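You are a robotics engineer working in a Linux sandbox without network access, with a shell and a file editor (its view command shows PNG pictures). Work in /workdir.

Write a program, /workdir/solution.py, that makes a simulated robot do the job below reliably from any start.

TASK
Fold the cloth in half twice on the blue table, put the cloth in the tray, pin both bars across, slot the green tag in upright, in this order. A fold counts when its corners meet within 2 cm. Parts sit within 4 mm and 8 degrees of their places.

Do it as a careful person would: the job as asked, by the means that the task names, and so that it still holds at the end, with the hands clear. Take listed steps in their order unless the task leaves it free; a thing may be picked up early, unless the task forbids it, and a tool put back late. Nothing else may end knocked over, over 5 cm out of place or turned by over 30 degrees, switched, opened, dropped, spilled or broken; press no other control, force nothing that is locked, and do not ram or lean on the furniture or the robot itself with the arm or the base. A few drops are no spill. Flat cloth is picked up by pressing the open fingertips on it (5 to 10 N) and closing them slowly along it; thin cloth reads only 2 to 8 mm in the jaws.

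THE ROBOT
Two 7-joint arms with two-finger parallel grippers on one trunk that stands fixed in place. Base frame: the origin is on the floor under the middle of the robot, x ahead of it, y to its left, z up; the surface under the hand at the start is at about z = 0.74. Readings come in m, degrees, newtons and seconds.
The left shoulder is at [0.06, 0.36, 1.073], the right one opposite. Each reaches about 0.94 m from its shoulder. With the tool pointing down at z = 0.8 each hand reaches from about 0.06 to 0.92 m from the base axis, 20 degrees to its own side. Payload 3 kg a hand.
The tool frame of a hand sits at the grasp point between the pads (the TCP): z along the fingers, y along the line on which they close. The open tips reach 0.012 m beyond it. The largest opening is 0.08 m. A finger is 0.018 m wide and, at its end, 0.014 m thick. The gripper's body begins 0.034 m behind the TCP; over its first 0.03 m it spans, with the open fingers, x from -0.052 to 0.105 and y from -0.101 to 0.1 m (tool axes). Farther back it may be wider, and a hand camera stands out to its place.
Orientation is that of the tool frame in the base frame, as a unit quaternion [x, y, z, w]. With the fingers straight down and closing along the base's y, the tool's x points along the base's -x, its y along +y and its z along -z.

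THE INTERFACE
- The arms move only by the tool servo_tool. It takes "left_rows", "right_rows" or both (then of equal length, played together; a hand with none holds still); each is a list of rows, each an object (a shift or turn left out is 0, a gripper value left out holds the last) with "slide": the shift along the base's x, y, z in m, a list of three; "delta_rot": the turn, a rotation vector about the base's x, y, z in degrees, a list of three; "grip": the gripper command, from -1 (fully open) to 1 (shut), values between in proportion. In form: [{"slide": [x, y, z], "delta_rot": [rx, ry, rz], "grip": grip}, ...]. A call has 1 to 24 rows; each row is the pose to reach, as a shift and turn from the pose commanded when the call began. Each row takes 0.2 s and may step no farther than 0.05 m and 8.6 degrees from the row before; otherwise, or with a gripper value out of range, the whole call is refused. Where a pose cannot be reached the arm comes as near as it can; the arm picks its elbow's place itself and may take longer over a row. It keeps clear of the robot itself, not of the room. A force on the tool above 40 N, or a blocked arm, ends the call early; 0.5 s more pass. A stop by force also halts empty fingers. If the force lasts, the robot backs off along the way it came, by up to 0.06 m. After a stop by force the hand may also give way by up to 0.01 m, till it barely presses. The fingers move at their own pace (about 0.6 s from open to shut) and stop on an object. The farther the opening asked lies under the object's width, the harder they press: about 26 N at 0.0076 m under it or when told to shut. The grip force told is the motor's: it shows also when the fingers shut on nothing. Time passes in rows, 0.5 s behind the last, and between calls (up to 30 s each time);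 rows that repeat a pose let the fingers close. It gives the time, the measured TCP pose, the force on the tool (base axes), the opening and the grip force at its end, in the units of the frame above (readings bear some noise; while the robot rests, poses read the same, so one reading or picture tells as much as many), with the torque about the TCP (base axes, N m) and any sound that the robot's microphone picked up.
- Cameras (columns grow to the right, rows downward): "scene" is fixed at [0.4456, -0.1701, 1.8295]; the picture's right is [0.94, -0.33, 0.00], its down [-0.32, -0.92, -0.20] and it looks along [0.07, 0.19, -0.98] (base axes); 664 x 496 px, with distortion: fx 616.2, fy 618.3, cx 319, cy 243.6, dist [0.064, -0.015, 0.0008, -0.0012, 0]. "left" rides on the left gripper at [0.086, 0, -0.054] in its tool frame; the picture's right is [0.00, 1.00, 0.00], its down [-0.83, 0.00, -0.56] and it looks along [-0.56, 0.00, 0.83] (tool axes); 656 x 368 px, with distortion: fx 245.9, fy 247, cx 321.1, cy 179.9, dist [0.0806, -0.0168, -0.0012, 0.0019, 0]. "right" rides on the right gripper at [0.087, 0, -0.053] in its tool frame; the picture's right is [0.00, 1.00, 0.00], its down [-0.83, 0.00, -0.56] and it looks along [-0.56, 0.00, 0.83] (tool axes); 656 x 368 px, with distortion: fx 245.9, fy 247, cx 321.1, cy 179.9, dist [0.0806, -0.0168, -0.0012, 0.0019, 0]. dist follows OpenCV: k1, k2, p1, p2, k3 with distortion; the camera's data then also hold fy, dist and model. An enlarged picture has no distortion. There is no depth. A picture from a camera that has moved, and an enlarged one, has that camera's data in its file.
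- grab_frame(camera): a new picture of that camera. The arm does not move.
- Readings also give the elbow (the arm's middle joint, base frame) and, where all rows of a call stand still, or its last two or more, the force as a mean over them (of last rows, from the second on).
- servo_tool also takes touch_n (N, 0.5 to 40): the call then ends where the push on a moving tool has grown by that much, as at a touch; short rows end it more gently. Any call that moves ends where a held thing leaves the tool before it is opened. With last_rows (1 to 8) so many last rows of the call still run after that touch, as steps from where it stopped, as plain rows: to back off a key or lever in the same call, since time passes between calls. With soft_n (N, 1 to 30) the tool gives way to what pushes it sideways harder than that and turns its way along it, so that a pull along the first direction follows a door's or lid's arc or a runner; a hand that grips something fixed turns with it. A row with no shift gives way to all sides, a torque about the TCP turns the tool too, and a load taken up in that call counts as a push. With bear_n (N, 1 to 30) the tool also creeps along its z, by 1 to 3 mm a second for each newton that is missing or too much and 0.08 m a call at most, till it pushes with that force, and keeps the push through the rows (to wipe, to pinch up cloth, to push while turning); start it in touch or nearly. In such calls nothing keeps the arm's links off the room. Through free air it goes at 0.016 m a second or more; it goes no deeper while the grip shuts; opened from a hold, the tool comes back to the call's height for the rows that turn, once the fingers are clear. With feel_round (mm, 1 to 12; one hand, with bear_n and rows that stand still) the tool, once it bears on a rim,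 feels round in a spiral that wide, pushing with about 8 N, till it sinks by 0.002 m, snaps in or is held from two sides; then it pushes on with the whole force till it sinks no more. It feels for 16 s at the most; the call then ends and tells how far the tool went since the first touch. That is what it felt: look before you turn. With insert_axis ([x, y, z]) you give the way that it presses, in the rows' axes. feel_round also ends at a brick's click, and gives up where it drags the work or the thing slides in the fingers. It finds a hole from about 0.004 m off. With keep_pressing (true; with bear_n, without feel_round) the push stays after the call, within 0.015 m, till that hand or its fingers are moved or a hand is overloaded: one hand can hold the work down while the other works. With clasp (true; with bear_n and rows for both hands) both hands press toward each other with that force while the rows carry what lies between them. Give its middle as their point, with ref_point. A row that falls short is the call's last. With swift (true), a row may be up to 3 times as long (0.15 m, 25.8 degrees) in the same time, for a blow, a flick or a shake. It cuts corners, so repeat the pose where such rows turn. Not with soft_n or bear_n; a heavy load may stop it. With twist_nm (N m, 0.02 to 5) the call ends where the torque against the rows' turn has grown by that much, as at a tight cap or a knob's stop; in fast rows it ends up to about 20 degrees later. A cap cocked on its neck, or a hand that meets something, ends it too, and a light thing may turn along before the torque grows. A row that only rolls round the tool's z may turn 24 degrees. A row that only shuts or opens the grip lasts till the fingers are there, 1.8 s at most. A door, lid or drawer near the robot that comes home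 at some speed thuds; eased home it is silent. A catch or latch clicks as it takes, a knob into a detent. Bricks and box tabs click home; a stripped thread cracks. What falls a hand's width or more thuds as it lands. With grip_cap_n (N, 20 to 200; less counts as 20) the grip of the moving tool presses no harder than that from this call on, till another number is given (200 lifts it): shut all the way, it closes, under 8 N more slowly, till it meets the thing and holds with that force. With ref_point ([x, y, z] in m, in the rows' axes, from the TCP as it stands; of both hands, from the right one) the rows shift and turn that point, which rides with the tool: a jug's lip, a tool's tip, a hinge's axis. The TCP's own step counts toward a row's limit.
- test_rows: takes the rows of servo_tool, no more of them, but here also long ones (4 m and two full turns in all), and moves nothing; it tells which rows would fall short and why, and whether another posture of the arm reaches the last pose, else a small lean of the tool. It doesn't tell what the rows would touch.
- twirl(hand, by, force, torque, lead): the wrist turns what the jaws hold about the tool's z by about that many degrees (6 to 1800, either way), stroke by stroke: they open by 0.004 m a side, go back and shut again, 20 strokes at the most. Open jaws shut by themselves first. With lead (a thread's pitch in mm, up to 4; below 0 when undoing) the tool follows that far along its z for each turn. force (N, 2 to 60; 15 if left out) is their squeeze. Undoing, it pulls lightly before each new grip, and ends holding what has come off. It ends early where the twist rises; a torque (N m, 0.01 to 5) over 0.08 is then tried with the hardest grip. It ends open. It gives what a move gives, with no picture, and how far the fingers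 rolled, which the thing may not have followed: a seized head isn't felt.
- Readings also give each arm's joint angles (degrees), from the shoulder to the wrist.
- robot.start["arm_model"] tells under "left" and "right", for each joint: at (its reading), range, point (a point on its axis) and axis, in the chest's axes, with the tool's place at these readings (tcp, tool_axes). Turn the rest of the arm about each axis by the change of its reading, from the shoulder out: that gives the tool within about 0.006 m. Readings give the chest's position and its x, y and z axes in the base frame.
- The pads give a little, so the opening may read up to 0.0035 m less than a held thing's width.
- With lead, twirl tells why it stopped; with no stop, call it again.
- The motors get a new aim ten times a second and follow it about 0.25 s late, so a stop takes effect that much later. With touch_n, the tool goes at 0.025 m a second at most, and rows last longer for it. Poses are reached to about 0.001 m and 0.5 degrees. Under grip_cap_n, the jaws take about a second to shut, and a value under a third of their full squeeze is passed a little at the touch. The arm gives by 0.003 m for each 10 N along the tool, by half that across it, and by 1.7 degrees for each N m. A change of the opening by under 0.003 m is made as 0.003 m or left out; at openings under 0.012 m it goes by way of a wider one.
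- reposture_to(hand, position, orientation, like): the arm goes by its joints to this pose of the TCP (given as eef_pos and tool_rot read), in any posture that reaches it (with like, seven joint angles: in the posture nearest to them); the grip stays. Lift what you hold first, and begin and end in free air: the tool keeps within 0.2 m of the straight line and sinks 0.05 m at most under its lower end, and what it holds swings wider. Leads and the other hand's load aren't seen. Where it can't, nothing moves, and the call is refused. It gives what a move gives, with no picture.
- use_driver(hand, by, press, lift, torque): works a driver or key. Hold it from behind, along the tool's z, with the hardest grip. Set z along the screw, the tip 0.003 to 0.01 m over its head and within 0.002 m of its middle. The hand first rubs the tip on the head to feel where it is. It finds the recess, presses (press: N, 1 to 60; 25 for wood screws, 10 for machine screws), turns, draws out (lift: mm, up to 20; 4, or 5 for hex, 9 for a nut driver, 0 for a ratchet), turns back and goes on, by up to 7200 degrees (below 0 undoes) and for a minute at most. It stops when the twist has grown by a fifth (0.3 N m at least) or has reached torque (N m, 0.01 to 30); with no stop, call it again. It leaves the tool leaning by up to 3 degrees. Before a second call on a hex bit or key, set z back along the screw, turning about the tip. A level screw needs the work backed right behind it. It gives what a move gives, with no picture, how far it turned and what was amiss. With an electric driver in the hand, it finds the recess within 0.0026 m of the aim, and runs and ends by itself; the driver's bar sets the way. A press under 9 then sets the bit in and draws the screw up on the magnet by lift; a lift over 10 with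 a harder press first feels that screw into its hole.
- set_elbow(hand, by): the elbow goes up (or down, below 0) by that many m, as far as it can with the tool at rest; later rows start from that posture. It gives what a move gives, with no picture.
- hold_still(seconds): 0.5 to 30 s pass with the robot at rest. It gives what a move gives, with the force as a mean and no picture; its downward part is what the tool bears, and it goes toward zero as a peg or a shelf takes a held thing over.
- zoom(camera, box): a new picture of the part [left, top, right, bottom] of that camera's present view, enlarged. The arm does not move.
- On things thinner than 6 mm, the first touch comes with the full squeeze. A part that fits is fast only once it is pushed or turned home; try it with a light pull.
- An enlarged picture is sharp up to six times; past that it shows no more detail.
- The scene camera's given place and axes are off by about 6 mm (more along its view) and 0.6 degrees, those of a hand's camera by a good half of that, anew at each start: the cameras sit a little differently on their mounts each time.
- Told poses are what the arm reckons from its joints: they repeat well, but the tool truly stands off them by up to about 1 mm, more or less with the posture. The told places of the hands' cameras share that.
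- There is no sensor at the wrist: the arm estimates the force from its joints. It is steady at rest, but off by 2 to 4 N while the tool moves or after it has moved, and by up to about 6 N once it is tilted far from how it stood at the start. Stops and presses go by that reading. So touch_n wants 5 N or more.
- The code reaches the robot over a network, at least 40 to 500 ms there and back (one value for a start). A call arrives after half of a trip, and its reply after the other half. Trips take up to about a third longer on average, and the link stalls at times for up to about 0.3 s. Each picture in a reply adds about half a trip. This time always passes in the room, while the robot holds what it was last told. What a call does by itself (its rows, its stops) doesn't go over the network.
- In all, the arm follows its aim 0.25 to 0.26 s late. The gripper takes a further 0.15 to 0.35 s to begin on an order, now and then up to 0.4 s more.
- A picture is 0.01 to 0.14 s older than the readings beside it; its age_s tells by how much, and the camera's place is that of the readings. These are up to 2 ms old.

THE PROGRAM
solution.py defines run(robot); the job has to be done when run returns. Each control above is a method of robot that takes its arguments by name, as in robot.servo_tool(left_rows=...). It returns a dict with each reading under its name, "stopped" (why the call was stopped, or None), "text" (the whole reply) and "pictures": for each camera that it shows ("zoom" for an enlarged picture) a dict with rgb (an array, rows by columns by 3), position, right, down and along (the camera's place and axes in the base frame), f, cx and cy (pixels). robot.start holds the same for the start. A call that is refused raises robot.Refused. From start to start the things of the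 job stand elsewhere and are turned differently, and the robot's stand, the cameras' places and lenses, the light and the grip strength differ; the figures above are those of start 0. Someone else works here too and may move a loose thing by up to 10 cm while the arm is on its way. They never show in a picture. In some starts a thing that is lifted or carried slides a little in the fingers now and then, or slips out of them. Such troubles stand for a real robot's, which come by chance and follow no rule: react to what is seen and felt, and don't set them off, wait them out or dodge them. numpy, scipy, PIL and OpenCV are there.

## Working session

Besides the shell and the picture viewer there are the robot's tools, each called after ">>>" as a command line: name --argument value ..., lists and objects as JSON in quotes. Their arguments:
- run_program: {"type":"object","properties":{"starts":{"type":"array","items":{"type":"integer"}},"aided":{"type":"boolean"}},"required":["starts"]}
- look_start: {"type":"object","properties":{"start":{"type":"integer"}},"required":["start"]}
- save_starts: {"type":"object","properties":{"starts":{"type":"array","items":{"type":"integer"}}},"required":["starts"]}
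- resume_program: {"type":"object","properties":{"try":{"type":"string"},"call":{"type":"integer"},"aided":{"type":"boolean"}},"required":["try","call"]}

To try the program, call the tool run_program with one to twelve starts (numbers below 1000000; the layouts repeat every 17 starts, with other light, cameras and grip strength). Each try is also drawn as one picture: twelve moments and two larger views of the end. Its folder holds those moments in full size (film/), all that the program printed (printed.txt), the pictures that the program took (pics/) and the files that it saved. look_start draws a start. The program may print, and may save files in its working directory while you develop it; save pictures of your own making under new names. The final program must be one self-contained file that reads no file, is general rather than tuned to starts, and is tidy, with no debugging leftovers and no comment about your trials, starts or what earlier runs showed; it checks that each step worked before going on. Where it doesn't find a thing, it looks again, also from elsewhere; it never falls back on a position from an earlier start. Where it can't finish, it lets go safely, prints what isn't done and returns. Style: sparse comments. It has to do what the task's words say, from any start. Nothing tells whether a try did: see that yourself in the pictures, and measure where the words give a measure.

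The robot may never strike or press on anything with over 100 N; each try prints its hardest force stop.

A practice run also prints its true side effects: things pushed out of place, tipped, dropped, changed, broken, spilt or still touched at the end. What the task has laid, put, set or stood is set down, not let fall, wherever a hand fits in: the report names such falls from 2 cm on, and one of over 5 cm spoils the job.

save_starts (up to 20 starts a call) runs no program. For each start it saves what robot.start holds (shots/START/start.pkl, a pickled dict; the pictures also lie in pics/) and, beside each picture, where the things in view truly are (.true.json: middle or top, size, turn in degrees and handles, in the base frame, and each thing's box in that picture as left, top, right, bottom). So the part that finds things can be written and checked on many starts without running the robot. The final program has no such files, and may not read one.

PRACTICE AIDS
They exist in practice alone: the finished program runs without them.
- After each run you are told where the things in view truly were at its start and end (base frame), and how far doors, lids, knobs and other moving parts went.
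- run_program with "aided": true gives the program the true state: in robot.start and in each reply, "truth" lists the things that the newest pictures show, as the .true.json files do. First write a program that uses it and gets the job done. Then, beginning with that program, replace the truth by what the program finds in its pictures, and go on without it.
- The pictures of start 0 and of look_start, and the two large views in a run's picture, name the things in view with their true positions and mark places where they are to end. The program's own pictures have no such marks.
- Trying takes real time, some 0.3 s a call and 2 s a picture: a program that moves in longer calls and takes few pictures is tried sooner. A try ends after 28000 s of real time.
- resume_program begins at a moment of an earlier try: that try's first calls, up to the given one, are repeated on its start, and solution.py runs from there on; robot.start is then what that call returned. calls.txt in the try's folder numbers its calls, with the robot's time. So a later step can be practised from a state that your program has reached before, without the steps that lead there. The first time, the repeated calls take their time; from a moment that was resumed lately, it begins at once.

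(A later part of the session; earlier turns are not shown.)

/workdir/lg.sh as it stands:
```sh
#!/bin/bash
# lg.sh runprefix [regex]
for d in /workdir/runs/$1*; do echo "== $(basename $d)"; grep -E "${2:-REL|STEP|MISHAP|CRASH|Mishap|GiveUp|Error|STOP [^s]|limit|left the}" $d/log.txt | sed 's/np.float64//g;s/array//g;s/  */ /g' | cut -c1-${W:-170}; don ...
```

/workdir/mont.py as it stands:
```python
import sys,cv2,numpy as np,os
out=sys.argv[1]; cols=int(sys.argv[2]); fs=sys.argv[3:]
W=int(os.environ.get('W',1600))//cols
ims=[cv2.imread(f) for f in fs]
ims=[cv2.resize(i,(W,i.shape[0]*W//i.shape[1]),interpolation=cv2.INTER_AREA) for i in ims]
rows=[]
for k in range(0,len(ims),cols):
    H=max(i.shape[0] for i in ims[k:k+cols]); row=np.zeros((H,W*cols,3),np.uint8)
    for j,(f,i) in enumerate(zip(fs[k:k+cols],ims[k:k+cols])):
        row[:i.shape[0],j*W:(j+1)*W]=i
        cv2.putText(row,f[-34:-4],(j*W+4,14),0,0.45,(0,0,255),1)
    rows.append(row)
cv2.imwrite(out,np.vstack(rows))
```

```bash
cd /workdir; W=150 ./lg.sh 096 "MISHAP|STOP [^s]|estimate|REL free|REL END" | grep -v "^ *[0-9.]* mv" | cut -c1-140; for d in runs/096*; do grep CRASH $d/log.txt | sed 's/.*|\([^|]*|[^|]*\)$/\1/' | sed "s|^|$d |"; done
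```

```text
== 096_start51
 107.7 MISHAP lay_out_rod the fingers met something above the bar
 276.0 REL free x -95 -103 -96 -94 | u 205 206 190 203 | L 18 21 20 22 | GAP 17 top 0.785 p25
 276.0 REL estimate 16.8
 351.9 REL free x -96 -109 -95 -89 | u 203 198 191 199 | L 44 49 48 49 | GAP 20 top 0.803 p34
 351.9 REL estimate 16.2
 359.4 REL free x -97 -108 -94 -90 | u 393 388 381 389 | L 44 49 48 49 | GAP 19 top 0.778 p35
 359.4 REL estimate 15.8
 521.9 REL END x -780 -775 -768 -776 | u 57 45 59 64 | L 300 305 304 305 | GAP 19 top 0.775 p50
== 096_start52
 275.1 REL free x -90 -99 -93 -86 | u 189 189 177 189 | L 18 20 21 22 | GAP 14 top 0.817 p28
 275.1 REL estimate 18.1
 308.0 MISHAP clamp the cloth is not seen hanging from the rod
 318.7 MISHAP clamp the cloth is not seen hanging from the rod
 329.2 MISHAP clamp the cloth is not seen hanging from the rod
 339.8 MISHAP clamp the cloth is not seen hanging from the rod
== 096_start53
 232.0 STOP ['left hand out of reach, approached as far as the arm can: row 3 (row 3: the arm would meet the other arm; short by 0.017 m and
== 096_start54
 83.0 MISHAP lay_out_rod the bar was missed
 250.3 MISHAP lift_strip stopped in row 4 (right hand): the held thing left the tool; the commanded pose is now the measured one
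 320.4 REL free x -89 -101 -94 -91 | u 202 200 185 199 | L 18 20 20 22 | GAP 18 top 0.783 p36
 320.4 REL estimate 15.4
 376.7 REL free x -95 -100 -101 -97 | u 201 198 189 198 | L 45 46 47 49 | GAP 14 top 0.807 p44
 376.7 REL estimate 10.6
 382.4 REL free x -94 -99 -100 -96 | u 391 388 379 388 | L 45 47 47 49 | GAP 14 top 0.799 p45
 382.4 REL estimate 10.6
 412.4 MISHAP <lambda> stopped in row 5 (right hand): the held thing left the tool; the commanded pose is now the measured one
 459.6 MISHAP <lambda> the fingers met something above the bar
 473.5 MISHAP <lambda> the fingers met something above the bar
 487.6 MISHAP <lambda> the fingers met something above the bar
 501.6 MISHAP <lambda> the fingers met something above the bar
 517.0 MISHAP <lambda> the fingers met something above the bar
== 096_start55
 214.2 REL free x -91 -102 -95 -93 | u 205 205 185 199 | L 19 22 20 22 | GAP 21 top 0.786 p24
 214.2 REL estimate 18.5
 240.2 MISHAP clamp the rod's tip is not to be seen
 244.4 MISHAP clamp the rod's tip is not to be seen
 248.6 MISHAP clamp the rod's tip is not to be seen
 253.5 MISHAP clamp the rod's tip is not to be seen
== 096_start57
 228.8 REL free x -93 -104 -109 -107 | u 206 204 181 195 | L 19 21 19 22 | GAP 30 top 0.788 p24
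 228.8 REL estimate 22.8
 286.4 REL free x -82 -99 -88 -90 | u 210 204 200 202 | L 19 20 21 23 | GAP 18 top 0.781 p31
 286.4 REL estimate 17.9
 351.9 REL free x -89 -106 -96 -101 | u 206 199 198 196 | L 45 45 47 49 | GAP 18 top 0.804 p39
 351.9 REL estimate 17.3
 358.6 REL free x -89 -106 -96 -101 | u 396 389 388 386 | L 45 45 47 49 | GAP 18 top 0.784 p40
 358.6 REL estimate 17.6
 451.7 MISHAP <lambda> the bar did not go onto its pins
 583.5 REL END x -796 -791 -789 -787 | u 64 47 57 52 | L 301 301 303 305 | GAP 18 top 0.776 p60
== 096_start58
 104.4 MISHAP lay_out_rod the bar was missed
 257.2 REL free x -119 -101 -101 -98 | u 201 200 187 201 | L 17 22 21 22 | GAP 23 top 0.783 p27
 257.2 REL estimate 22.8
 317.8 REL free x -115 -117 -109 -109 | u 215 214 199 207 | L 16 22 21 22 | GAP 18 top 0.777 p35
 317.8 REL estimate 34.3
== 096_start59
 95.9 MISHAP lay_out_rod the fingers met something above the bar
 202.5 STOP ["right hand out of reach, approached as far as the arm can: row 5 (row 5: the arm would meet the robot's body; short by 0.004 m
 208.4 STOP ["right hand out of reach, approached as far as the arm can: row 3 (row 3: the arm would meet the robot's body; short by 0.008 m
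 213.9 MISHAP lift_strip out of reach
 304.2 REL free x -105 -115 -111 -109 | u 197 197 187 198 | L 17 19 21 22 | GAP 12 top 0.783 p30
 304.2 REL estimate 11.1
 374.5 REL free x -92 -94 -102 -98 | u 200 200 189 199 | L 44 46 47 49 | GAP 15 top 0.809 p38
 374.5 REL estimate 15.0
 381.1 REL free x -92 -94 -102 -98 | u 389 390 379 389 | L 44 46 47 49 | GAP 14 top 0.781 p39
 381.1 REL estimate 14.7
 465.3 MISHAP <lambda> stopped in row 10 (right hand): the held thing left the tool; the commanded pose is now the measured one
 481.4 MISHAP <lambda> the fingers met something above the bar
 493.3 MISHAP <lambda> stopped in row 4 (right hand): the force on the tool passed its limit at 40 N (the readings are from after the stop);
 505.9 MISHAP <lambda> the fingers met something above the bar
 518.8 MISHAP <lambda> the fingers met something above the bar
== 096_start60
 217.9 REL free x -120 -91 -101 -96 | u 191 194 193 207 | L 4 19 21 22 | GAP 34 top 0.784 p25
 217.9 REL estimate 39.1
 272.1 REL free x -122 -109 -91 -93 | u 194 190 192 193 | L 22 22 20 22 | GAP 31 top 0.783 p32
 272.1 REL estimate 35.4
 330.2 REL free x -124 -135 -103 -106 | u 204 185 192 191 | L 14 18 20 22 | GAP 33 top 0.78 p39
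 330.2 REL estimate 24.2
 388.7 REL free x -124 -125 -96 -101 | u 205 191 193 193 | L 15 22 20 22 | GAP 31 top 0.779 p47
 388.7 REL estimate 41.8
== 096_start61
 201.5 REL free x -98 -102 -110 -107 | u 209 209 197 209 | L 17 19 20 22 | GAP 17 top 0.786 p25
 201.5 REL estimate 18.0
 263.2 REL free x -95 -97 -91 -89 | u 200 194 193 201 | L 45 46 47 49 | GAP 11 top 0.804 p34
 263.2 REL estimate 9.1
 268.8 REL free x -95 -98 -92 -90 | u 392 386 384 392 | L 45 46 47 49 | GAP 10 top 0.796 p35
 268.8 REL estimate 9.2
 334.0 STOP ['right hand out of reach, approached as far as the arm can: row 5 (row 5: the arm is stretched; short by 0.008 m and 2.0 degree
 334.0 MISHAP <lambda> out of reach
 353.2 STOP ['right hand out of reach, approached as far as the arm can: row 5 (row 5: the arm is stretched; short by 0.008 m and 2.0 degree
 353.2 MISHAP <lambda> out of reach
 372.6 STOP ['right hand out of reach, approached as far as the arm can: row 5 (row 5: the arm is stretched; short by 0.007 m and 1.0 degree
 372.6 MISHAP <lambda> out of reach
 392.1 STOP ['right hand out of reach, approached as far as the arm can: row 5 (row 5: the arm is stretched; short by 0.007 m and 1.0 degree
 392.1 MISHAP <lambda> out of reach
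 411.6 STOP ['right hand out of reach, approached as far as the arm can: row 5 (row 5: the arm is stretched; short by 0.006 m and 1.0 degree
 411.6 MISHAP <lambda> out of reach
== 096_start65
 101.2 MISHAP lay_out_rod stopped in row 1 (right hand): the force on the tool passed its limit at 40 N (the readings are from after the sto
 249.4 REL free x -94 -106 -111 -108 | u 203 200 187 198 | L 18 19 21 22 | GAP 24 top 0.786 p25
 249.4 REL estimate 20.9
 305.0 REL free x -93 -109 -91 -97 | u 203 198 197 196 | L 18 20 21 22 | GAP 18 top 0.784 p32
 305.0 REL estimate 17.9
 377.9 REL free x -74 -91 -74 -82 | u 196 192 200 201 | L 45 46 47 49 | GAP 19 top 0.808 p42
 377.9 REL estimate 17.3
 384.2 REL free x -71 -90 -75 -83 | u 389 385 391 392 | L 45 46 47 49 | GAP 19 top 0.797 p43
 384.2 REL estimate 19.8
 447.4 MISHAP <lambda> the fingers met something above the bar
 552.6 MISHAP <lambda> the bar did not go onto its pins
 858.0 MISHAP slot_tag the tag was missed
 903.5 MISHAP slot_tag the tag was missed
 943.0 MISHAP slot_tag the tag was missed
 985.4 MISHAP slot_tag the tag was missed
== 096_start66
 91.8 MISHAP lay_out_rod stopped in row 1 (right hand): the force on the tool passed its limit at 40 N (the readings are from after the stop
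 110.0 MISHAP lay_out_rod stopped in row 5 (right hand): the held thing left the tool; the commanded pose is now the measured one
 129.6 MISHAP lay_out_rod stopped in row 6 (right hand): the held thing left the tool; the commanded pose is now the measured one
 287.8 REL free x -108 -105 -113 -108 | u 197 202 191 205 | L 18 19 20 22 | GAP 15 top 0.78 p34
 287.8 REL estimate 15.5
 348.2 REL free x -89 -99 -94 -96 | u 198 196 188 191 | L 44 46 47 49 | GAP 12 top 0.807 p43
 348.2 REL estimate 11.1
 354.1 REL free x -91 -99 -94 -96 | u 387 387 378 381 | L 44 46 47 49 | GAP 10 top 0.776 p44
 354.1 REL estimate 9.5
 482.2 MISHAP <lambda> the bar did not go onto its pins
 520.7 MISHAP <lambda> the bar did not go onto its pins
 605.9 REL END x -784 -784 -775 -779 | u 39 31 37 35 | L 300 302 303 305 | GAP 11 top 0.774 p67
runs/096_start52  <run_path>.GiveUp: the cloth is not seen hanging from the rod | 
runs/096_start53  <run_path>.Mishap: out of reach | 
runs/096_start54  <run_path>.GiveUp: the fingers met something above the bar | 
runs/096_start55  <run_path>.GiveUp: the rod's tip is not to be seen | 
runs/096_start58  <run_path>.GiveUp: the hem is not seen where it was laid | 
runs/096_start59  <run_path>.GiveUp: the fingers met something above the bar | 
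runs/096_start60  <run_path>.GiveUp: the cloth's corners do not meet | 
runs/096_start61  <run_path>.GiveUp: out of reach | 
runs/096_start65  <run_path>.GiveUp: the tag was missed | 
```

```bash
cd /workdir && cat > seg.sh <<'EOF'
#!/bin/bash
# seg.sh run t0 t1 [filter-out]
awk -v a=$2 -v b=$3 '$1>=a && $1<=b' /workdir/runs/$1/log.txt | grep -vE "${4:-hole score|hem mark|end width|^ *[0-9.]* bar 0|rod score|^ *[0-9.]* tray 0}" | sed 's/np.float64//g;s/array//g;s/  */ /g;s/\[ /[/g' | cut -c1-${W:-170}
EOF
chmod +x seg.sh; ./seg.sh 096_start53 226 233; echo; ./seg.sh 096_start52 270 309; echo; ./seg.sh 096_start55 212 241
```

```text
 229.3 mv l [566.1 -159. 813.3] w26.0 F[0 2 1] J[34 49 13 86 -8 42 -42] | r [566.4 -320. 812.2] w21.6 F[0 -2 0] J[41 26 -34 133 42 31 -118] 
 229.3 REL laid x -86 -96 -98 -95 | u 203 201 184 198 | L 67 68 69 71 | GAP 23 top 0.823 p23
 230.7 mv l [565.8 -159.1 813.4] w44.0 F[0 1 1] J[34 49 13 86 -8 42 -41] 
 232.0 mv l [566.1 -159.2 850.7] w44.0 F[0 0 0] J[34 45 14 86 -8 46 -42] STOP out of reach
 232.0 STOP ['left hand out of reach, approached as far as the arm can: row 3 (row 3: the arm would meet the other arm; short by 0.017 m and 0.0 degrees)'] [[33.7, 45.4, 
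 232.0 CRASH width) | ~~~~~~~~~^^^^^^^^^^^^^^^^^^^^^^^^^^^^^^^^^^^^^^^^^^^^^^^^^^^^^^^^^^^^^^^^^^^^^^^^^^^^^^^^^^^^ | for t in shares] | ^^^^^^^^^^^^^^^^ | for hand, (sta

 270.8 mv l [507. -1.9 867. ] w44.4 F[-1 -2 -1] J[21 22 17 125 -3 30 -51] 
 272.7 mv r [517.3 -232.3 763.4] w21.6 F[0 0 1] J[28 26 -9 139 38 16 -106] 
 273.7 mv l [506.6 -1.9 877.6] w44.4 F[-1 -1 -1] J[21 20 17 125 -3 32 -51] 
 275.1 mv l [450.5 -37.4 866.4] w44.4 F[0 0 -1] J[30 20 16 126 -10 35 -38] 
 275.1 pic 028_lz
 275.1 HEM [[0.4364000000000002, -0.036320000000000026, 0.741], [0.42840000000000017, -0.04592000000000002, 0.741]]
 275.1 REL free x -90 -99 -93 -86 | u 189 189 177 189 | L 18 20 21 22 | GAP 14 top 0.817 p28
 275.1 REL corners [[0.0, 0.0], [-8.0, -10.0], [-17.0, -7.0], [-9.0, -9.0]]
 275.1 REL estimate 18.1
 275.1 REL corners [[0.0, 0.0], [-8.0, -10.0], [-17.0, -7.0], [-9.0, -9.0]]
 275.1 STEP stow call 130
 278.2 mv l [450.7 -37.5 918. ] w44.4 F[0 -2 -3] J[28 14 17 125 -7 42 -39] 
 281.9 mv l [419.2 504.2 1047.8] w79.9 F[-1 -1 1] J[-11 -27 -10 149 -6 58 -17] 
 284.6 mv r [574. -232.3 765.1] w21.6 F[2 0 1] J[26 40 -16 108 25 62 -95] 
 284.6 REL pushed x -108 -121 -112 -107 | u 178 173 163 176 | L 19 22 23 24 | GAP 16 top 0.791 p28
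 289.6 mv r [443.8 -232.7 959.6] w21.6 F[0 2 -1] J[31 -1 -18 135 12 71 -82] 
 291.2 mv r [423. -232.3 965.3] w21.6 F[1 0 0] J[32 -20 -16 158 0 40 -72] 
 294.6 mv l [545.6 244.5 1021. ] w79.9 F[-2 0 0] J[15 -4 0 131 -7 55 -71] 
 294.6 pic 029_l
 294.6 ERR tray [-0. 0.4] 0.49
 297.3 mv r [439.2 -221.3 965.3] w21.6 F[-1 1 -1] J[34 -17 -16 154 2 40 -73] 
 297.3 REL turned x -26 -27 18 20 | u 209 207 201 185 | L 98 120 209 222 | GAP 134 top 0.973 p29
 298.9 mv l [545.5 244.8 1021.1] w60.0 F[-1 0 0] J[15 -4 0 131 -7 55 -71] 
 300.7 mv l [438.7 108.7 992.7] w60.0 F[-1 1 -1] J[24 -11 8 144 9 44 -64] 
 302.3 mv l [438.4 85. 991.6] w60.0 F[1 -1 -1] J[32 -11 0 148 46 36 -95] 
 302.3 pic 030_l
 302.3 REL sag 0.0
 302.3 HELD keeper bar [86.3 0.3 -8.3] yaw 0.1 tilt 0 [0.949, 0.966]
 304.2 mv l [438.8 69.4 930.7] w60.0 F[0 0 -1] J[35 -2 0 147 57 29 -104] 
 304.2 pic 031_lz
 304.2 REL A x -25 -26 18 20 | u 209 207 201 185 | L 98 120 209 222 | GAP 134 top 0.973 p31
 306.2 mv l [438.1 49.3 992.8] w60.0 F[0 -2 -2] J[32 -6 6 138 7 44 -56] 
 308.0 mv l [438.4 -60.8 992.7] w60.0 F[-1 0 -1] J[36 6 11 124 3 46 -45] 
 308.0 pic 032_lz
 308.0 REL B x -25 -27 18 20 | u 209 207 202 185 | L 98 121 209 222 | GAP 134 top 0.973 p32
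 308.0 MISHAP clamp the cloth is not seen hanging from the rod

 212.0 mv r [513.5 -118.9 763.4] w21.6 F[-1 -2 0] J[29 29 0 133 21 15 -80] 
 212.9 mv l [503.5 111. 877.7] w43.6 F[-1 1 0] J[15 12 14 138 5 28 -66] 
 214.2 mv l [441. 80.1 865.9] w43.6 F[0 0 1] J[22 9 13 143 -5 28 -50] 
 214.2 pic 024_lz
 214.2 HEM [[0.4262, 0.08120000000000002, 0.741], [0.4222, 0.06800000000000002, 0.741]]
 214.2 REL free x -91 -102 -95 -93 | u 205 205 185 199 | L 19 22 20 22 | GAP 21 top 0.786 p24
 214.2 REL corners [[0.0, 0.0], [-4.0, -13.0], [-12.0, 4.0], [-2.0, 3.0]]
 214.2 REL estimate 18.5
 214.2 REL corners [[0.0, 0.0], [-4.0, -13.0], [-12.0, 4.0], [-2.0, 3.0]]
 214.2 STEP stow call 113
 217.2 mv l [440.6 80. 918.1] w43.6 F[-1 -1 1] J[22 2 14 142 -1 36 -53] 
 220.3 mv l [419.8 504.8 1048.3] w79.6 F[0 0 1] J[-14 -27 -8 149 -4 58 -18] 
 223.0 mv r [569.7 -118.5 764.9] w21.6 F[-2 -1 -1] J[22 42 0 102 18 60 -80] 
 223.0 REL pushed x -142 -152 -143 -142 | u 192 191 172 187 | L 21 24 22 24 | GAP 21 top 0.783 p24
 228.1 mv r [440. -119.4 960.3] w21.6 F[1 -1 -2] J[25 4 1 129 18 70 -72] 
 229.6 mv r [419.2 -119.2 965.1] w21.6 F[-1 -1 -2] J[27 -12 6 150 10 39 -65] 
 233.0 mv l [548.7 346.2 1021.4] w79.6 F[-1 0 1] J[7 -6 -4 134 -7 53 -82] 
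 233.0 pic 025_l
 233.0 ERR tray [0.8 -1.1] 0.18
 235.5 mv r [441.8 -119.4 965.1] w21.6 F[-1 -1 0] J[26 -8 5 147 10 39 -66] 
 235.5 REL turned x -23 -24 13 20 | u 204 193 190 185 | L 131 153 181 196 | GAP 80 top 0.974 p25
 237.0 mv l [548.6 346.5 1021.3] w59.6 F[-1 0 1] J[7 -6 -4 134 -7 53 -82] 
 238.7 mv l [441.8 211. 992.4] w59.6 F[0 1 1] J[17 -18 3 152 9 45 -76] 
 240.2 mv l [442.2 186. 992.5] w59.6 F[0 2 0] J[27 -18 -10 154 40 42 -102] 
 240.2 pic 026_l
 240.2 MISHAP clamp the rod's tip is not to be seen
```

```bash
cd /workdir && W=1400 python3 mont.py view/b.png 2 runs/096_start55/026_l.png runs/096_start52/030_l.png runs/096_start52/031_lz.png runs/096_start52/032_lz.png; ./seg.sh 096_start52 215 271 "hole score|hem mark|end width| mv |pic"
```

```text
 215.9 in hand [0.25 -0.25 -0. ]
 215.9 HELD keeper bar [86.2 0.9 -7.5] yaw 0.3 tilt 0 [0.74, 0.756]
 224.0 STEP fold_crosswise call 101
 233.1 REL turned x -23 -23 17 32 | u 194 197 185 195 | L 120 136 195 201 | GAP 98 top 0.977 p21
 240.5 REL sag 0.5
 240.5 HELD keeper bar [87.1 0.3 -7.7] yaw 0.1 tilt 0 [0.948, 0.965]
 242.3 REL A x -23 -23 17 32 | u 194 197 184 195 | L 120 136 195 201 | GAP 98 top 0.977 p23
 245.9 REL B x -22 -23 17 32 | u 194 196 185 195 | L 120 137 195 201 | GAP 97 top 0.977 p24
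 245.9 REL legs [136.1 199.2]
 253.1 REL C x -32 -34 12 26 | u 196 195 188 196 | L 118 136 193 201 | GAP 101 top 0.977 p25
 253.1 REL back [195. -33.]
 258.2 REL drag x -29 -31 -36 -27 | u 196 195 180 192 | L 119 137 179 179 | GAP 62 top 0.932 p25
 260.0 REL hover x -31 -32 -13 -6 | u 196 195 183 193 | L 119 137 179 179 | GAP 65 top 0.932 p26
 260.0 REL miss 22.4 -7.2 [7. 10. 0.]
 262.6 REL hover x -31 -33 -2 6 | u 196 195 186 197 | L 118 136 179 179 | GAP 71 top 0.932 p27
 262.6 REL miss 34.4 -3.6 [8. 10. 0.]
 266.5 REL laid x -72 -81 -78 -70 | u 195 196 185 196 | L 67 69 70 71 | GAP 14 top 0.827 p27
```

View /workdir/view/b.png

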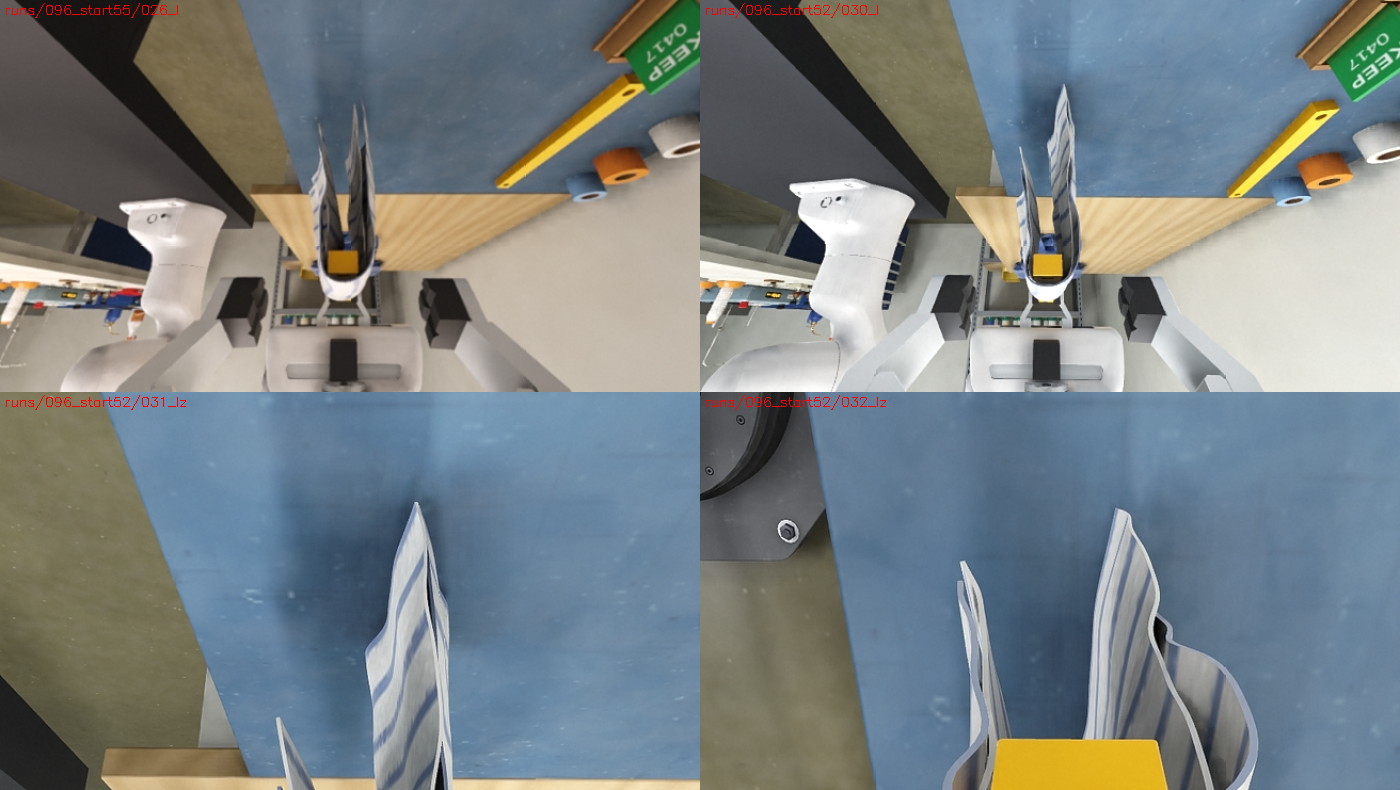

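```bash
cd /workdir && ./seg.sh 096_start60 180 392 "hole score|hem mark|end width| mv |pic|HELD|REL A|REL B|turned|HEM|corners|sag"; echo; ./seg.sh 096_start58 215 392 "hole score|hem mark|end width| mv |pic|HELD|REL A|REL B|turned|HEM|corners|sag|CRASH"
```

```text
 192.6 REL legs [150.6 182.3]
 198.1 REL C x -27 -19 16 25 | u 207 199 192 201 | L 134 153 178 183 | GAP 72 top 0.976 p22
 198.1 REL back [201.4 -27.3]
 203.2 REL drag x -26 -21 -35 -32 | u 209 202 186 199 | L 132 152 162 162 | GAP 39 top 0.915 p22
 204.9 REL hover x -21 -16 -10 -6 | u 210 202 188 200 | L 133 153 161 162 | GAP 37 top 0.915 p23
 204.9 REL miss 17.7 -8.4 [4. 13. 0.]
 207.2 REL hover x -29 -21 2 8 | u 210 202 194 206 | L 132 153 161 162 | GAP 48 top 0.916 p24
 207.2 REL miss 31.7 -3.4 [6. 12. 0.]
 210.6 REL laid x -108 -79 -89 -84 | u 192 195 194 208 | L 53 68 70 71 | GAP 34 top 0.825 p24
 217.9 REL free x -120 -91 -101 -96 | u 191 194 193 207 | L 4 19 21 22 | GAP 34 top 0.784 p25
 217.9 REL estimate 39.1
 225.9 REL pushed x -148 -137 -147 -143 | u 185 181 180 195 | L 18 21 22 24 | GAP 16 top 0.78 p25
 245.5 REL legs [146. 191.2]
 251.8 REL C x -23 -14 5 14 | u 209 198 190 188 | L 134 153 179 192 | GAP 72 top 0.975 p29
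 251.8 REL back [204.2 -24. ]
 256.7 REL drag x -19 -8 -24 -25 | u 207 198 187 187 | L 134 153 169 171 | GAP 42 top 0.922 p29
 258.4 REL hover x -20 -9 -3 -5 | u 207 198 188 189 | L 135 153 169 171 | GAP 43 top 0.921 p30
 258.4 REL miss 19.5 -15.8 [-1. 2. 0.]
 260.9 REL hover x -22 -13 13 12 | u 209 199 193 195 | L 135 154 170 172 | GAP 52 top 0.921 p31
 260.9 REL miss 35.9 -12.2 [-1. 2. 0.]
 264.6 REL laid x -105 -95 -76 -78 | u 197 192 193 195 | L 68 71 69 71 | GAP 29 top 0.822 p31
 272.1 REL free x -122 -109 -91 -93 | u 194 190 192 193 | L 22 22 20 22 | GAP 31 top 0.783 p32
 272.1 REL estimate 35.4
 281.7 REL pushed x -157 -155 -138 -141 | u 185 174 176 177 | L 18 24 22 24 | GAP 21 top 0.778 p32
 302.4 REL legs [159.9 179.3]
 307.9 REL C x -25 -12 10 15 | u 212 197 192 188 | L 149 170 167 181 | GAP 57 top 0.972 p36
 307.9 REL back [208.6 -26.1]
 313.1 REL drag x -31 -47 -25 -27 | u 214 196 188 186 | L 146 159 158 159 | GAP 31 top 0.907 p36
 314.7 REL hover x -20 -25 4 1 | u 212 197 190 188 | L 149 159 158 159 | GAP 34 top 0.908 p37
 314.7 REL miss 28.7 -20.8 [0. 0. 0.]
 317.5 REL hover x -31 -11 16 13 | u 211 199 192 192 | L 149 159 157 159 | GAP 51 top 0.907 p38
 317.5 REL miss 41.5 -18.0 [0. 0. 0.]
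 321.1 REL laid x -114 -125 -93 -96 | u 205 185 192 192 | L 62 67 69 71 | GAP 33 top 0.819 p38
 330.2 REL free x -124 -135 -103 -106 | u 204 185 192 191 | L 14 18 20 22 | GAP 33 top 0.78 p39
 330.2 REL estimate 24.2
 339.5 REL pushed x -154 -168 -140 -143 | u 178 155 161 161 | L 20 18 21 23 | GAP 29 top 0.778 p39
 361.0 REL legs [157.1 177.5]
 367.5 REL C x -25 -14 8 12 | u 215 199 194 190 | L 147 168 165 179 | GAP 55 top 0.974 p44
 367.5 REL back [211.8 -25.6]
 372.6 REL drag x -49 -38 -23 -27 | u 212 200 190 188 | L 142 157 156 157 | GAP 37 top 0.907 p44
 374.2 REL hover x -29 -10 3 -2 | u 214 201 191 189 | L 146 157 156 157 | GAP 41 top 0.908 p45
 374.2 REL miss 26.3 -23.4 [3. 3. 0.]
 377.2 REL hover x -18 9 19 15 | u 215 200 194 193 | L 147 157 156 157 | GAP 43 top 0.908 p46
 377.2 REL miss 41.6 -31.8 [4. 24. 0.]
 380.7 REL laid x -115 -114 -86 -91 | u 204 191 193 193 | L 65 71 69 71 | GAP 31 top 0.821 p46
 388.7 REL free x -124 -125 -96 -101 | u 205 191 193 193 | L 15 22 20 22 | GAP 31 top 0.779 p47
 388.7 REL estimate 41.8

 231.3 REL legs [152.7 183.8]
 238.4 REL C x -33 -29 13 21 | u 200 199 189 203 | L 137 153 178 182 | GAP 70 top 0.976 p25
 238.4 REL back [199.8 -30. ]
 243.7 REL drag x -34 -29 -34 -28 | u 200 200 188 202 | L 137 153 164 164 | GAP 30 top 0.915 p25
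 245.5 REL hover x -31 -27 -11 -7 | u 201 201 188 202 | L 137 152 162 163 | GAP 35 top 0.915 p26
 245.5 REL miss 21.6 -5.0 [4. 14. 0.]
 248.9 REL laid x -109 -91 -92 -89 | u 200 200 186 200 | L 67 71 70 71 | GAP 22 top 0.823 p26
 257.2 REL free x -119 -101 -101 -98 | u 201 200 187 201 | L 17 22 21 22 | GAP 23 top 0.783 p27
 257.2 REL estimate 22.8
 265.6 REL pushed x -162 -144 -143 -142 | u 186 188 174 189 | L 18 24 23 24 | GAP 23 top 0.781 p27
 289.0 REL legs [161. 172.2]
 294.5 REL C x -24 -9 20 25 | u 214 206 198 204 | L 150 166 164 175 | GAP 56 top 0.976 p32
 294.5 REL back [212.6 -18.5]
 300.1 REL drag x -55 -47 -34 -35 | u 215 208 194 201 | L 138 152 150 152 | GAP 32 top 0.903 p32
 301.9 REL hover x -21 -21 -2 -3 | u 214 211 198 205 | L 151 152 150 152 | GAP 25 top 0.903 p33
 301.9 REL miss 42.1 -26.8 [-1. 38. 0.]
 305.0 REL hover x -17 -1 10 12 | u 213 216 202 210 | L 152 152 151 152 | GAP 29 top 0.903 p34
 305.0 REL miss 54.9 -17.8 [4. 20. 0.]
 309.3 REL laid x -105 -107 -99 -98 | u 213 213 199 207 | L 64 71 70 71 | GAP 16 top 0.823 p34
 317.8 REL free x -115 -117 -109 -109 | u 215 214 199 207 | L 16 22 21 22 | GAP 18 top 0.777 p35
 317.8 REL estimate 34.3
 327.9 REL pushed x -152 -157 -147 -147 | u 205 203 189 197 | L 17 24 23 24 | GAP 18 top 0.777 p35
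 349.3 REL legs [157.1 177. ]
 355.2 REL C x -29 -16 18 19 | u 222 209 202 202 | L 148 168 165 179 | GAP 61 top 0.973 p39
 355.2 REL back [221. -28.3]
 360.8 REL drag x -38 -45 -23 -29 | u 222 208 200 197 | L 146 157 155 157 | GAP 29 top 0.906 p39
```

```bash
cd /workdir && W=130 ./seg.sh 096_start54 440 474 "hole score|hem mark|end width| bar 0|pic"; echo; W=130 ./seg.sh 096_start59 460 494 "hole score|hem mark|end width| bar 0|pic"; echo;  W=150 ./seg.sh 096_start61 322 335 "hole score|hem mark|end width| bar 0|pic"; grep -B4 " 459.6 MISHAP" runs/096_start54/log.txt >/dev/null; grep " pic " runs/096_start54/log.txt | tail -9 | tr '\n' ' '; grep " pic " runs/096_start59/log.txt | tail -9 | tr '\n' ' '
```

```text
 443.2 mv r [544.8 179.7 789.6] w21.6 F[-1 -1 -2] J[41 51 8 86 -3 39 -42] STOP stopped in row 12 (right hand): the force on the to
 443.2 seat [0.43 0.68 0.1 ]
 444.4 mv r [544.3 178.9 789.7] w33.8 F[-1 -1 -1] J[41 51 8 86 -3 39 -42] 
 445.7 mv r [544.5 178.8 879.5] w33.8 F[0 -1 0] J[40 42 9 88 -3 47 -41] 
 448.9 mv r [482.9 265.3 957.9] w80.1 F[0 1 0] J[66 41 -12 77 -1 57 58] 
 448.9 REL pinned [1. -0.5 -2. -0.5]
 452.1 mv r [796. -10.4 948.1] w80.1 F[0 0 -2] J[30 55 -9 56 11 61 20] 
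 452.1 ERR bar [-0.2 -1.4] 0.5
 452.1 grip 0.4 0.1
 456.4 mv r [857.4 -87.9 832.3] w32.8 F[-2 1 0] J[17 63 3 63 -8 30 -67] 
 457.8 mv r [857.6 -88. 787.5] w32.8 F[-2 0 -2] J[17 69 3 59 -8 29 -67] 
 459.6 mv r [858.4 -87.7 774.9] w32.8 F[0 1 0] J[17 71 3 57 -8 29 -67] STOP stopped in row 6 (right hand): the force on the tool c
 459.6 MISHAP <lambda> the fingers met something above the bar
 460.8 mv r [857.3 -88.1 774.3] w44.7 F[0 2 -1] J[17 71 3 58 -8 28 -67] 
 462.3 mv r [857.3 -87.7 879.2] w44.7 F[-1 1 -2] J[16 58 4 65 -8 34 -67] 
 466.1 mv r [796. -9.4 947. ] w79.8 F[0 1 -1] J[29 54 -7 57 9 59 21] 
 466.1 ERR bar [-0.3 -1.1] 0.6
 466.1 grip 0.42 0.1
 470.3 mv r [858.3 -87.6 833.1] w33.5 F[-1 1 0] J[16 63 4 64 -11 29 -65] 
 471.7 mv r [857.8 -87.5 787.9] w33.5 F[-2 1 0] J[16 68 4 60 -11 27 -65] 
 473.5 mv r [858.6 -87.3 774.4] w33.5 F[-2 2 -1] J[16 71 4 58 -12 27 -65] STOP stopped in row 6 (right hand): the force on the too
 473.5 MISHAP <lambda> the fingers met something above the bar

 461.3 mv l [418.5 504.9 1047.9] w79.9 F[2 0 0] J[-21 -26 -2 149 0 58 -22] 
 462.5 mv r [809.3 -307.4 835.5] w21.6 F[0 -1 0] J[8 53 -8 72 15 55 -97] 
 465.3 mv r [647. -15. 834.2] w0.0 F[2 0 1] J[34 39 -4 98 13 40 -70] STOP stopped in row 10 (right hand): the held thing left the 
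 465.3 MISHAP <lambda> stopped in row 10 (right hand): the held thing left the tool; the commanded pose is now the measured one
 466.9 mv r [647. -15.2 834.1] w34.0 F[2 -1 1] J[34 39 -4 98 13 40 -70] 
 468.1 mv r [647.1 -15.3 879.3] w34.0 F[2 -1 1] J[34 35 -5 99 12 44 -69] 
 471.7 mv r [714. -203.1 941.7] w79.5 F[0 0 0] J[35 35 -27 91 18 64 3] 
 474.9 mv r [651.6 20.4 957.6] w79.5 F[0 -1 0] J[49 38 -22 81 17 68 23] 
 474.9 ERR bar [-1.4 -0. ] 0.2
 474.9 grip 0.0 -0.06
 478.4 mv r [697.5 64.2 824.5] w32.8 F[0 0 1] J[40 54 -10 74 14 47 -29] 
 480.0 mv r [697.5 64.1 787.1] w33.0 F[-6 -4 13] J[40 59 -9 72 14 45 -30] 
 481.4 mv r [698.3 63.5 787.8] w32.3 F[2 -1 4] J[39 59 -9 72 14 45 -30] STOP stopped in row 3 (right hand): the force on the tool 
 481.4 MISHAP <lambda> the fingers met something above the bar
 483.8 mv r [698.5 63.3 788.4] w44.7 F[1 0 1] J[39 58 -9 72 14 45 -30] 
 485.4 mv r [696.9 63.9 877.3] w44.7 F[0 0 0] J[40 49 -10 75 12 51 -28] 
 488.2 mv r [646.6 15.1 955.5] w79.7 F[0 -1 0] J[50 37 -23 84 17 67 23] 
 488.2 ERR bar [-1.5 -0. ] 0.2
 488.2 grip 0.0 -0.06
 491.7 mv r [695.9 65.4 822.7] w32.8 F[0 -1 0] J[40 54 -8 74 12 47 -28] 
 493.3 mv r [695.5 64.1 788.7] w32.8 F[1 0 3] J[39 58 -8 73 12 44 -28] STOP stopped in row 4 (right hand): the force on the tool p
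 493.3 MISHAP <lambda> stopped in row 4 (right hand): the force on the tool passed its limit at 40 N (the readings are from after 

 324.0 mv r [747.6 -97.7 1087.4] w80.0 F[2 0 -3] J[33 42 -22 56 16 87 14] 
 326.3 mv r [791.8 -23.1 950.5] w80.0 F[-1 0 1] J[34 55 -18 56 18 64 17] 
 329.3 mv r [786.5 -134.6 1031.3] w80.0 F[1 1 0] J[27 46 -16 57 8 79 -46] 
 331.4 mv r [802. -38.9 950.5] w80.0 F[1 1 0] J[31 54 -13 56 9 63 -39] 
 331.4 ERR bar [-0.8 -1.8] 0.1
 331.4 grip 0.44 -0.06
 334.0 mv r [839.2 32.1 858.4] w32.8 F[0 2 2] J[31 79 -10 28 2 53 -53] STOP out of reach
 334.0 STOP ['right hand out of reach, approached as far as the arm can: row 5 (row 5: the arm is stretched; short by 0.008 m and 2.0 degrees)'] [[30.
 334.0 MISHAP <lambda> out of reach
 426.6   pic 049_r  431.5   pic 050_l  438.7   pic 051_r  448.9   pic 052_r  452.1   pic 053_r  466.1   pic 054_r  480.1   pic 055_r  494.1   pic 056_r  509.5   pic 057_r  438.0   pic 044_r  442.5   pic 045_r  451.6   pic 046_r  457.3   pic 047_l  471.7   pic 048_r  474.9   pic 049_r  488.2   pic 050_r  499.5   pic 051_r  512.4   pic 052_r 
```

```bash
cd /workdir && W=1400 python3 mont.py view/b.png 2 runs/096_start54/053_r.png runs/096_start59/049_r.png $(ls runs/096_start61/*_r.png | tail -1) runs/096_start61/001_s.png
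```

```text
(no output)
```

View /workdir/view/b.png

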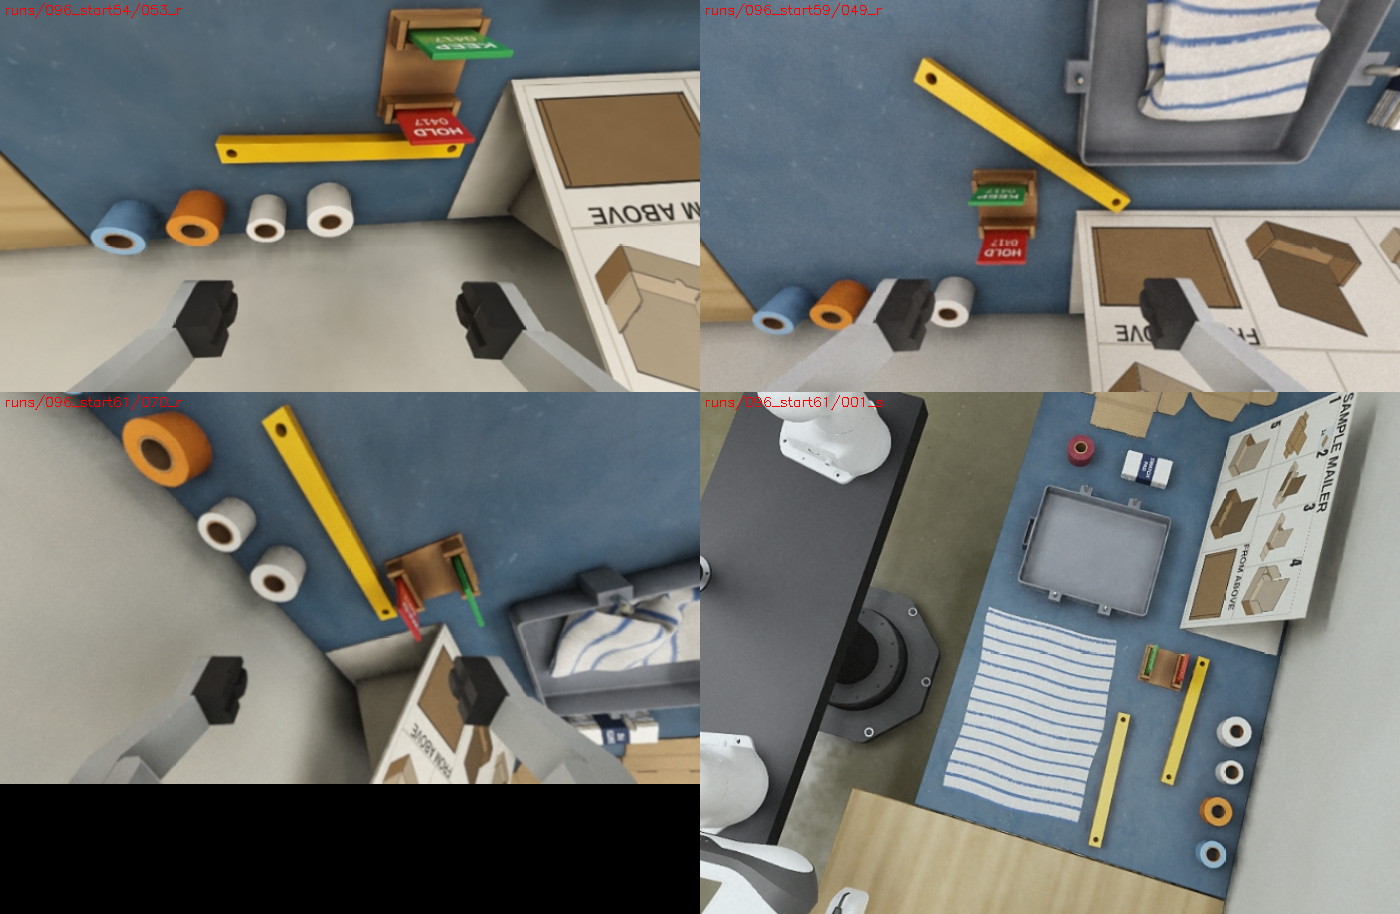

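```bash
cd /workdir && W=110 ./seg.sh 096_start57 395 440 "hole score|hem mark|end width| bar 0|pic| mv l"; echo; W=110 ./seg.sh 096_start66 440 470 "hole score|hem mark|end width| bar 0|pic| mv l"; echo; W=110 ./seg.sh 096_start66 85 92 "hole score|hem mark|end width| bar 0|pic| mv l"; grep -hE "seat|ERR tray|HELD|in hand" runs/096_start65/log.txt | awk '$1>400 && $1<700' | cut -c1-100
```

```text
 398.4 mv r [448.6 -226.1 834.2] w21.5 F[2 -1 -2] J[22 7 -2 155 19 18 -88] 
 401.4 mv r [494.6 131.4 834.2] w21.5 F[1 0 -2] J[49 35 -1 106 8 34 -48] 
 401.4 in hand [-0.5 0.5 0. ]
 401.4 HELD keeper bar [84.6 -0.5 -7.2] yaw -0.1 tilt 0 [0.819, 0.835]
 403.0 mv r [494.5 131.7 819.5] w21.5 F[1 0 -1] J[49 37 -1 106 8 33 -48] 
 405.1 mv r [494.5 131. 805.9] w21.5 F[0 -1 -2] J[49 38 -1 106 8 32 -48] STOP stopped in row 7 (right hand): t
 405.1 seat [0.1 -0.7 16.4]
 423.4 mv r [490.8 124.4 789.5] w21.5 F[8 3 6] J[48 39 0 107 7 28 -46] 
 424.8 mv r [490.5 124.2 789.4] w21.5 F[2 1 0] J[48 39 0 108 7 28 -46] STOP stopped in row 2 (right hand): the
 424.8 seat [-3.9 -7.5 -0.1]
 426.4 mv r [490.5 124.1 789.4] w33.5 F[2 0 -1] J[48 39 0 108 7 28 -46] 
 427.9 mv r [489.9 124.1 879.1] w33.5 F[1 0 -1] J[48 29 0 109 6 37 -45] 
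 431.3 mv r [433.1 217.3 958.1] w80.0 F[2 0 -2] J[77 30 -21 98 2 49 58] 
 431.3 REL pinned [-5. 1.5 -8. -7. ]
 434.9 mv r [494.3 131.6 858.9] w40.2 F[2 0 0] J[46 32 2 107 5 36 -46] 
 436.4 mv r [494.6 131.8 814.5] w40.2 F[2 -1 -2] J[46 38 2 106 5 32 -46] 
 438.4 mv r [494.3 131.8 789.1] w40.2 F[2 -1 -1] J[46 40 3 105 5 30 -46] 
 439.8 mv r [494.1 131.8 789. ] w21.5 F[0 0 0] J[46 40 3 105 5 30 -46] 

 455.1 mv r [586. 129.6 788. ] w21.7 F[1 -2 6] J[44 50 -2 88 10 39 -55] 
 456.0 mv r [586. 129.6 787.9] w21.7 F[-1 -4 10] J[44 50 -2 87 10 39 -55] 
 456.0 seat [-9. 2.17 -4. ]
 458.2 mv r [586. 129.5 787.9] w33.7 F[0 -3 -1] J[44 50 -2 87 10 39 -55] 
 459.6 mv r [584.1 128.5 875.6] w33.7 F[1 -3 -1] J[44 40 -2 90 8 46 -53] 
 462.9 mv r [532. 215.5 954. ] w79.9 F[1 -1 -3] J[71 41 -25 82 10 54 47] 
 462.9 REL pinned [-10.5 -8. -2. -1. ]
 466.2 mv r [593.8 125.8 855.5] w39.9 F[0 -1 -3] J[42 44 -1 87 7 46 -54] 
 467.6 mv r [593.5 126.4 810.3] w39.9 F[-1 -1 0] J[42 48 0 86 7 42 -54] 
 469.4 mv r [593.5 126.8 785.9] w39.9 F[1 -1 -2] J[43 51 -2 85 9 41 -55] 

 87.5 mv r [766.2 -266.4 822.8] w32.6 F[0 0 -2] J[2 47 5 86 3 47 -91] 
 89.0 mv r [766.2 -266.7 776.8] w32.6 F[1 -1 0] J[2 52 5 85 3 44 -91] 
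 90.8 mv r [766.6 -266.6 754.1] w32.4 F[-1 -2 4] J[2 55 5 83 2 42 -91] 
 91.8 mv r [766.1 -266.9 754.5] w28.3 F[0 -1 -1] J[3 54 5 84 2 42 -91] STOP stopped in row 1 (right hand): the
 91.8 MISHAP lay_out_rod stopped in row 1 (right hand): the force on the tool passed its limit at 40 N (the re
 412.1 in hand [ 1.5   0.25 -0.  ]
 412.1 HELD keeper bar [84.5 -0.7 -6.6] yaw -0.2 tilt 0 [0.74, 0.756]
 417.5 ERR tray [ 1. -1.] 0.07
 425.1 in hand [-0.75 -0.25  0.  ]
 425.1 HELD keeper bar [83.7 -0.7 -6.6] yaw -0.2 tilt 0 [0.82, 0.836]
 429.9 seat [-0.15  1.03 -0.  ]
 489.2 in hand [ 1.5  -0.25  0.  ]
 489.2 HELD keeper bar [84.7 -0.5 -6.5] yaw 0.2 tilt 0 [0.74, 0.756]
 494.7 ERR tray [ 1.1 -1.8] 0.0
 502.5 in hand [ 0.5  -0.25  0.  ]
 502.5 HELD keeper bar [84.9 -0.6 -6.4] yaw -0.1 tilt 0 [0.82, 0.836]
 506.0 seat [ 0.11  0.56 20.  ]
 526.5 seat [-6.79 -1.94 -0.7 ]
 567.8 in hand [ 1.5 -0.5 -0. ]
 567.8 HELD keeper bar [84.  -1.  -6.6] yaw 0.3 tilt 0 [0.74, 0.756]
 573.2 ERR tray [ 0.4 -0.5] 0.14
 581.0 in hand [ 0.   -0.25 -0.  ]
 581.0 HELD keeper bar [84.4 -0.7 -6. ] yaw -0.1 tilt 0 [0.819, 0.836]
 585.9 seat [-0.46  1.08 -0.3 ]
 605.3 ERR tray [0.2 0.4] -0.06
```

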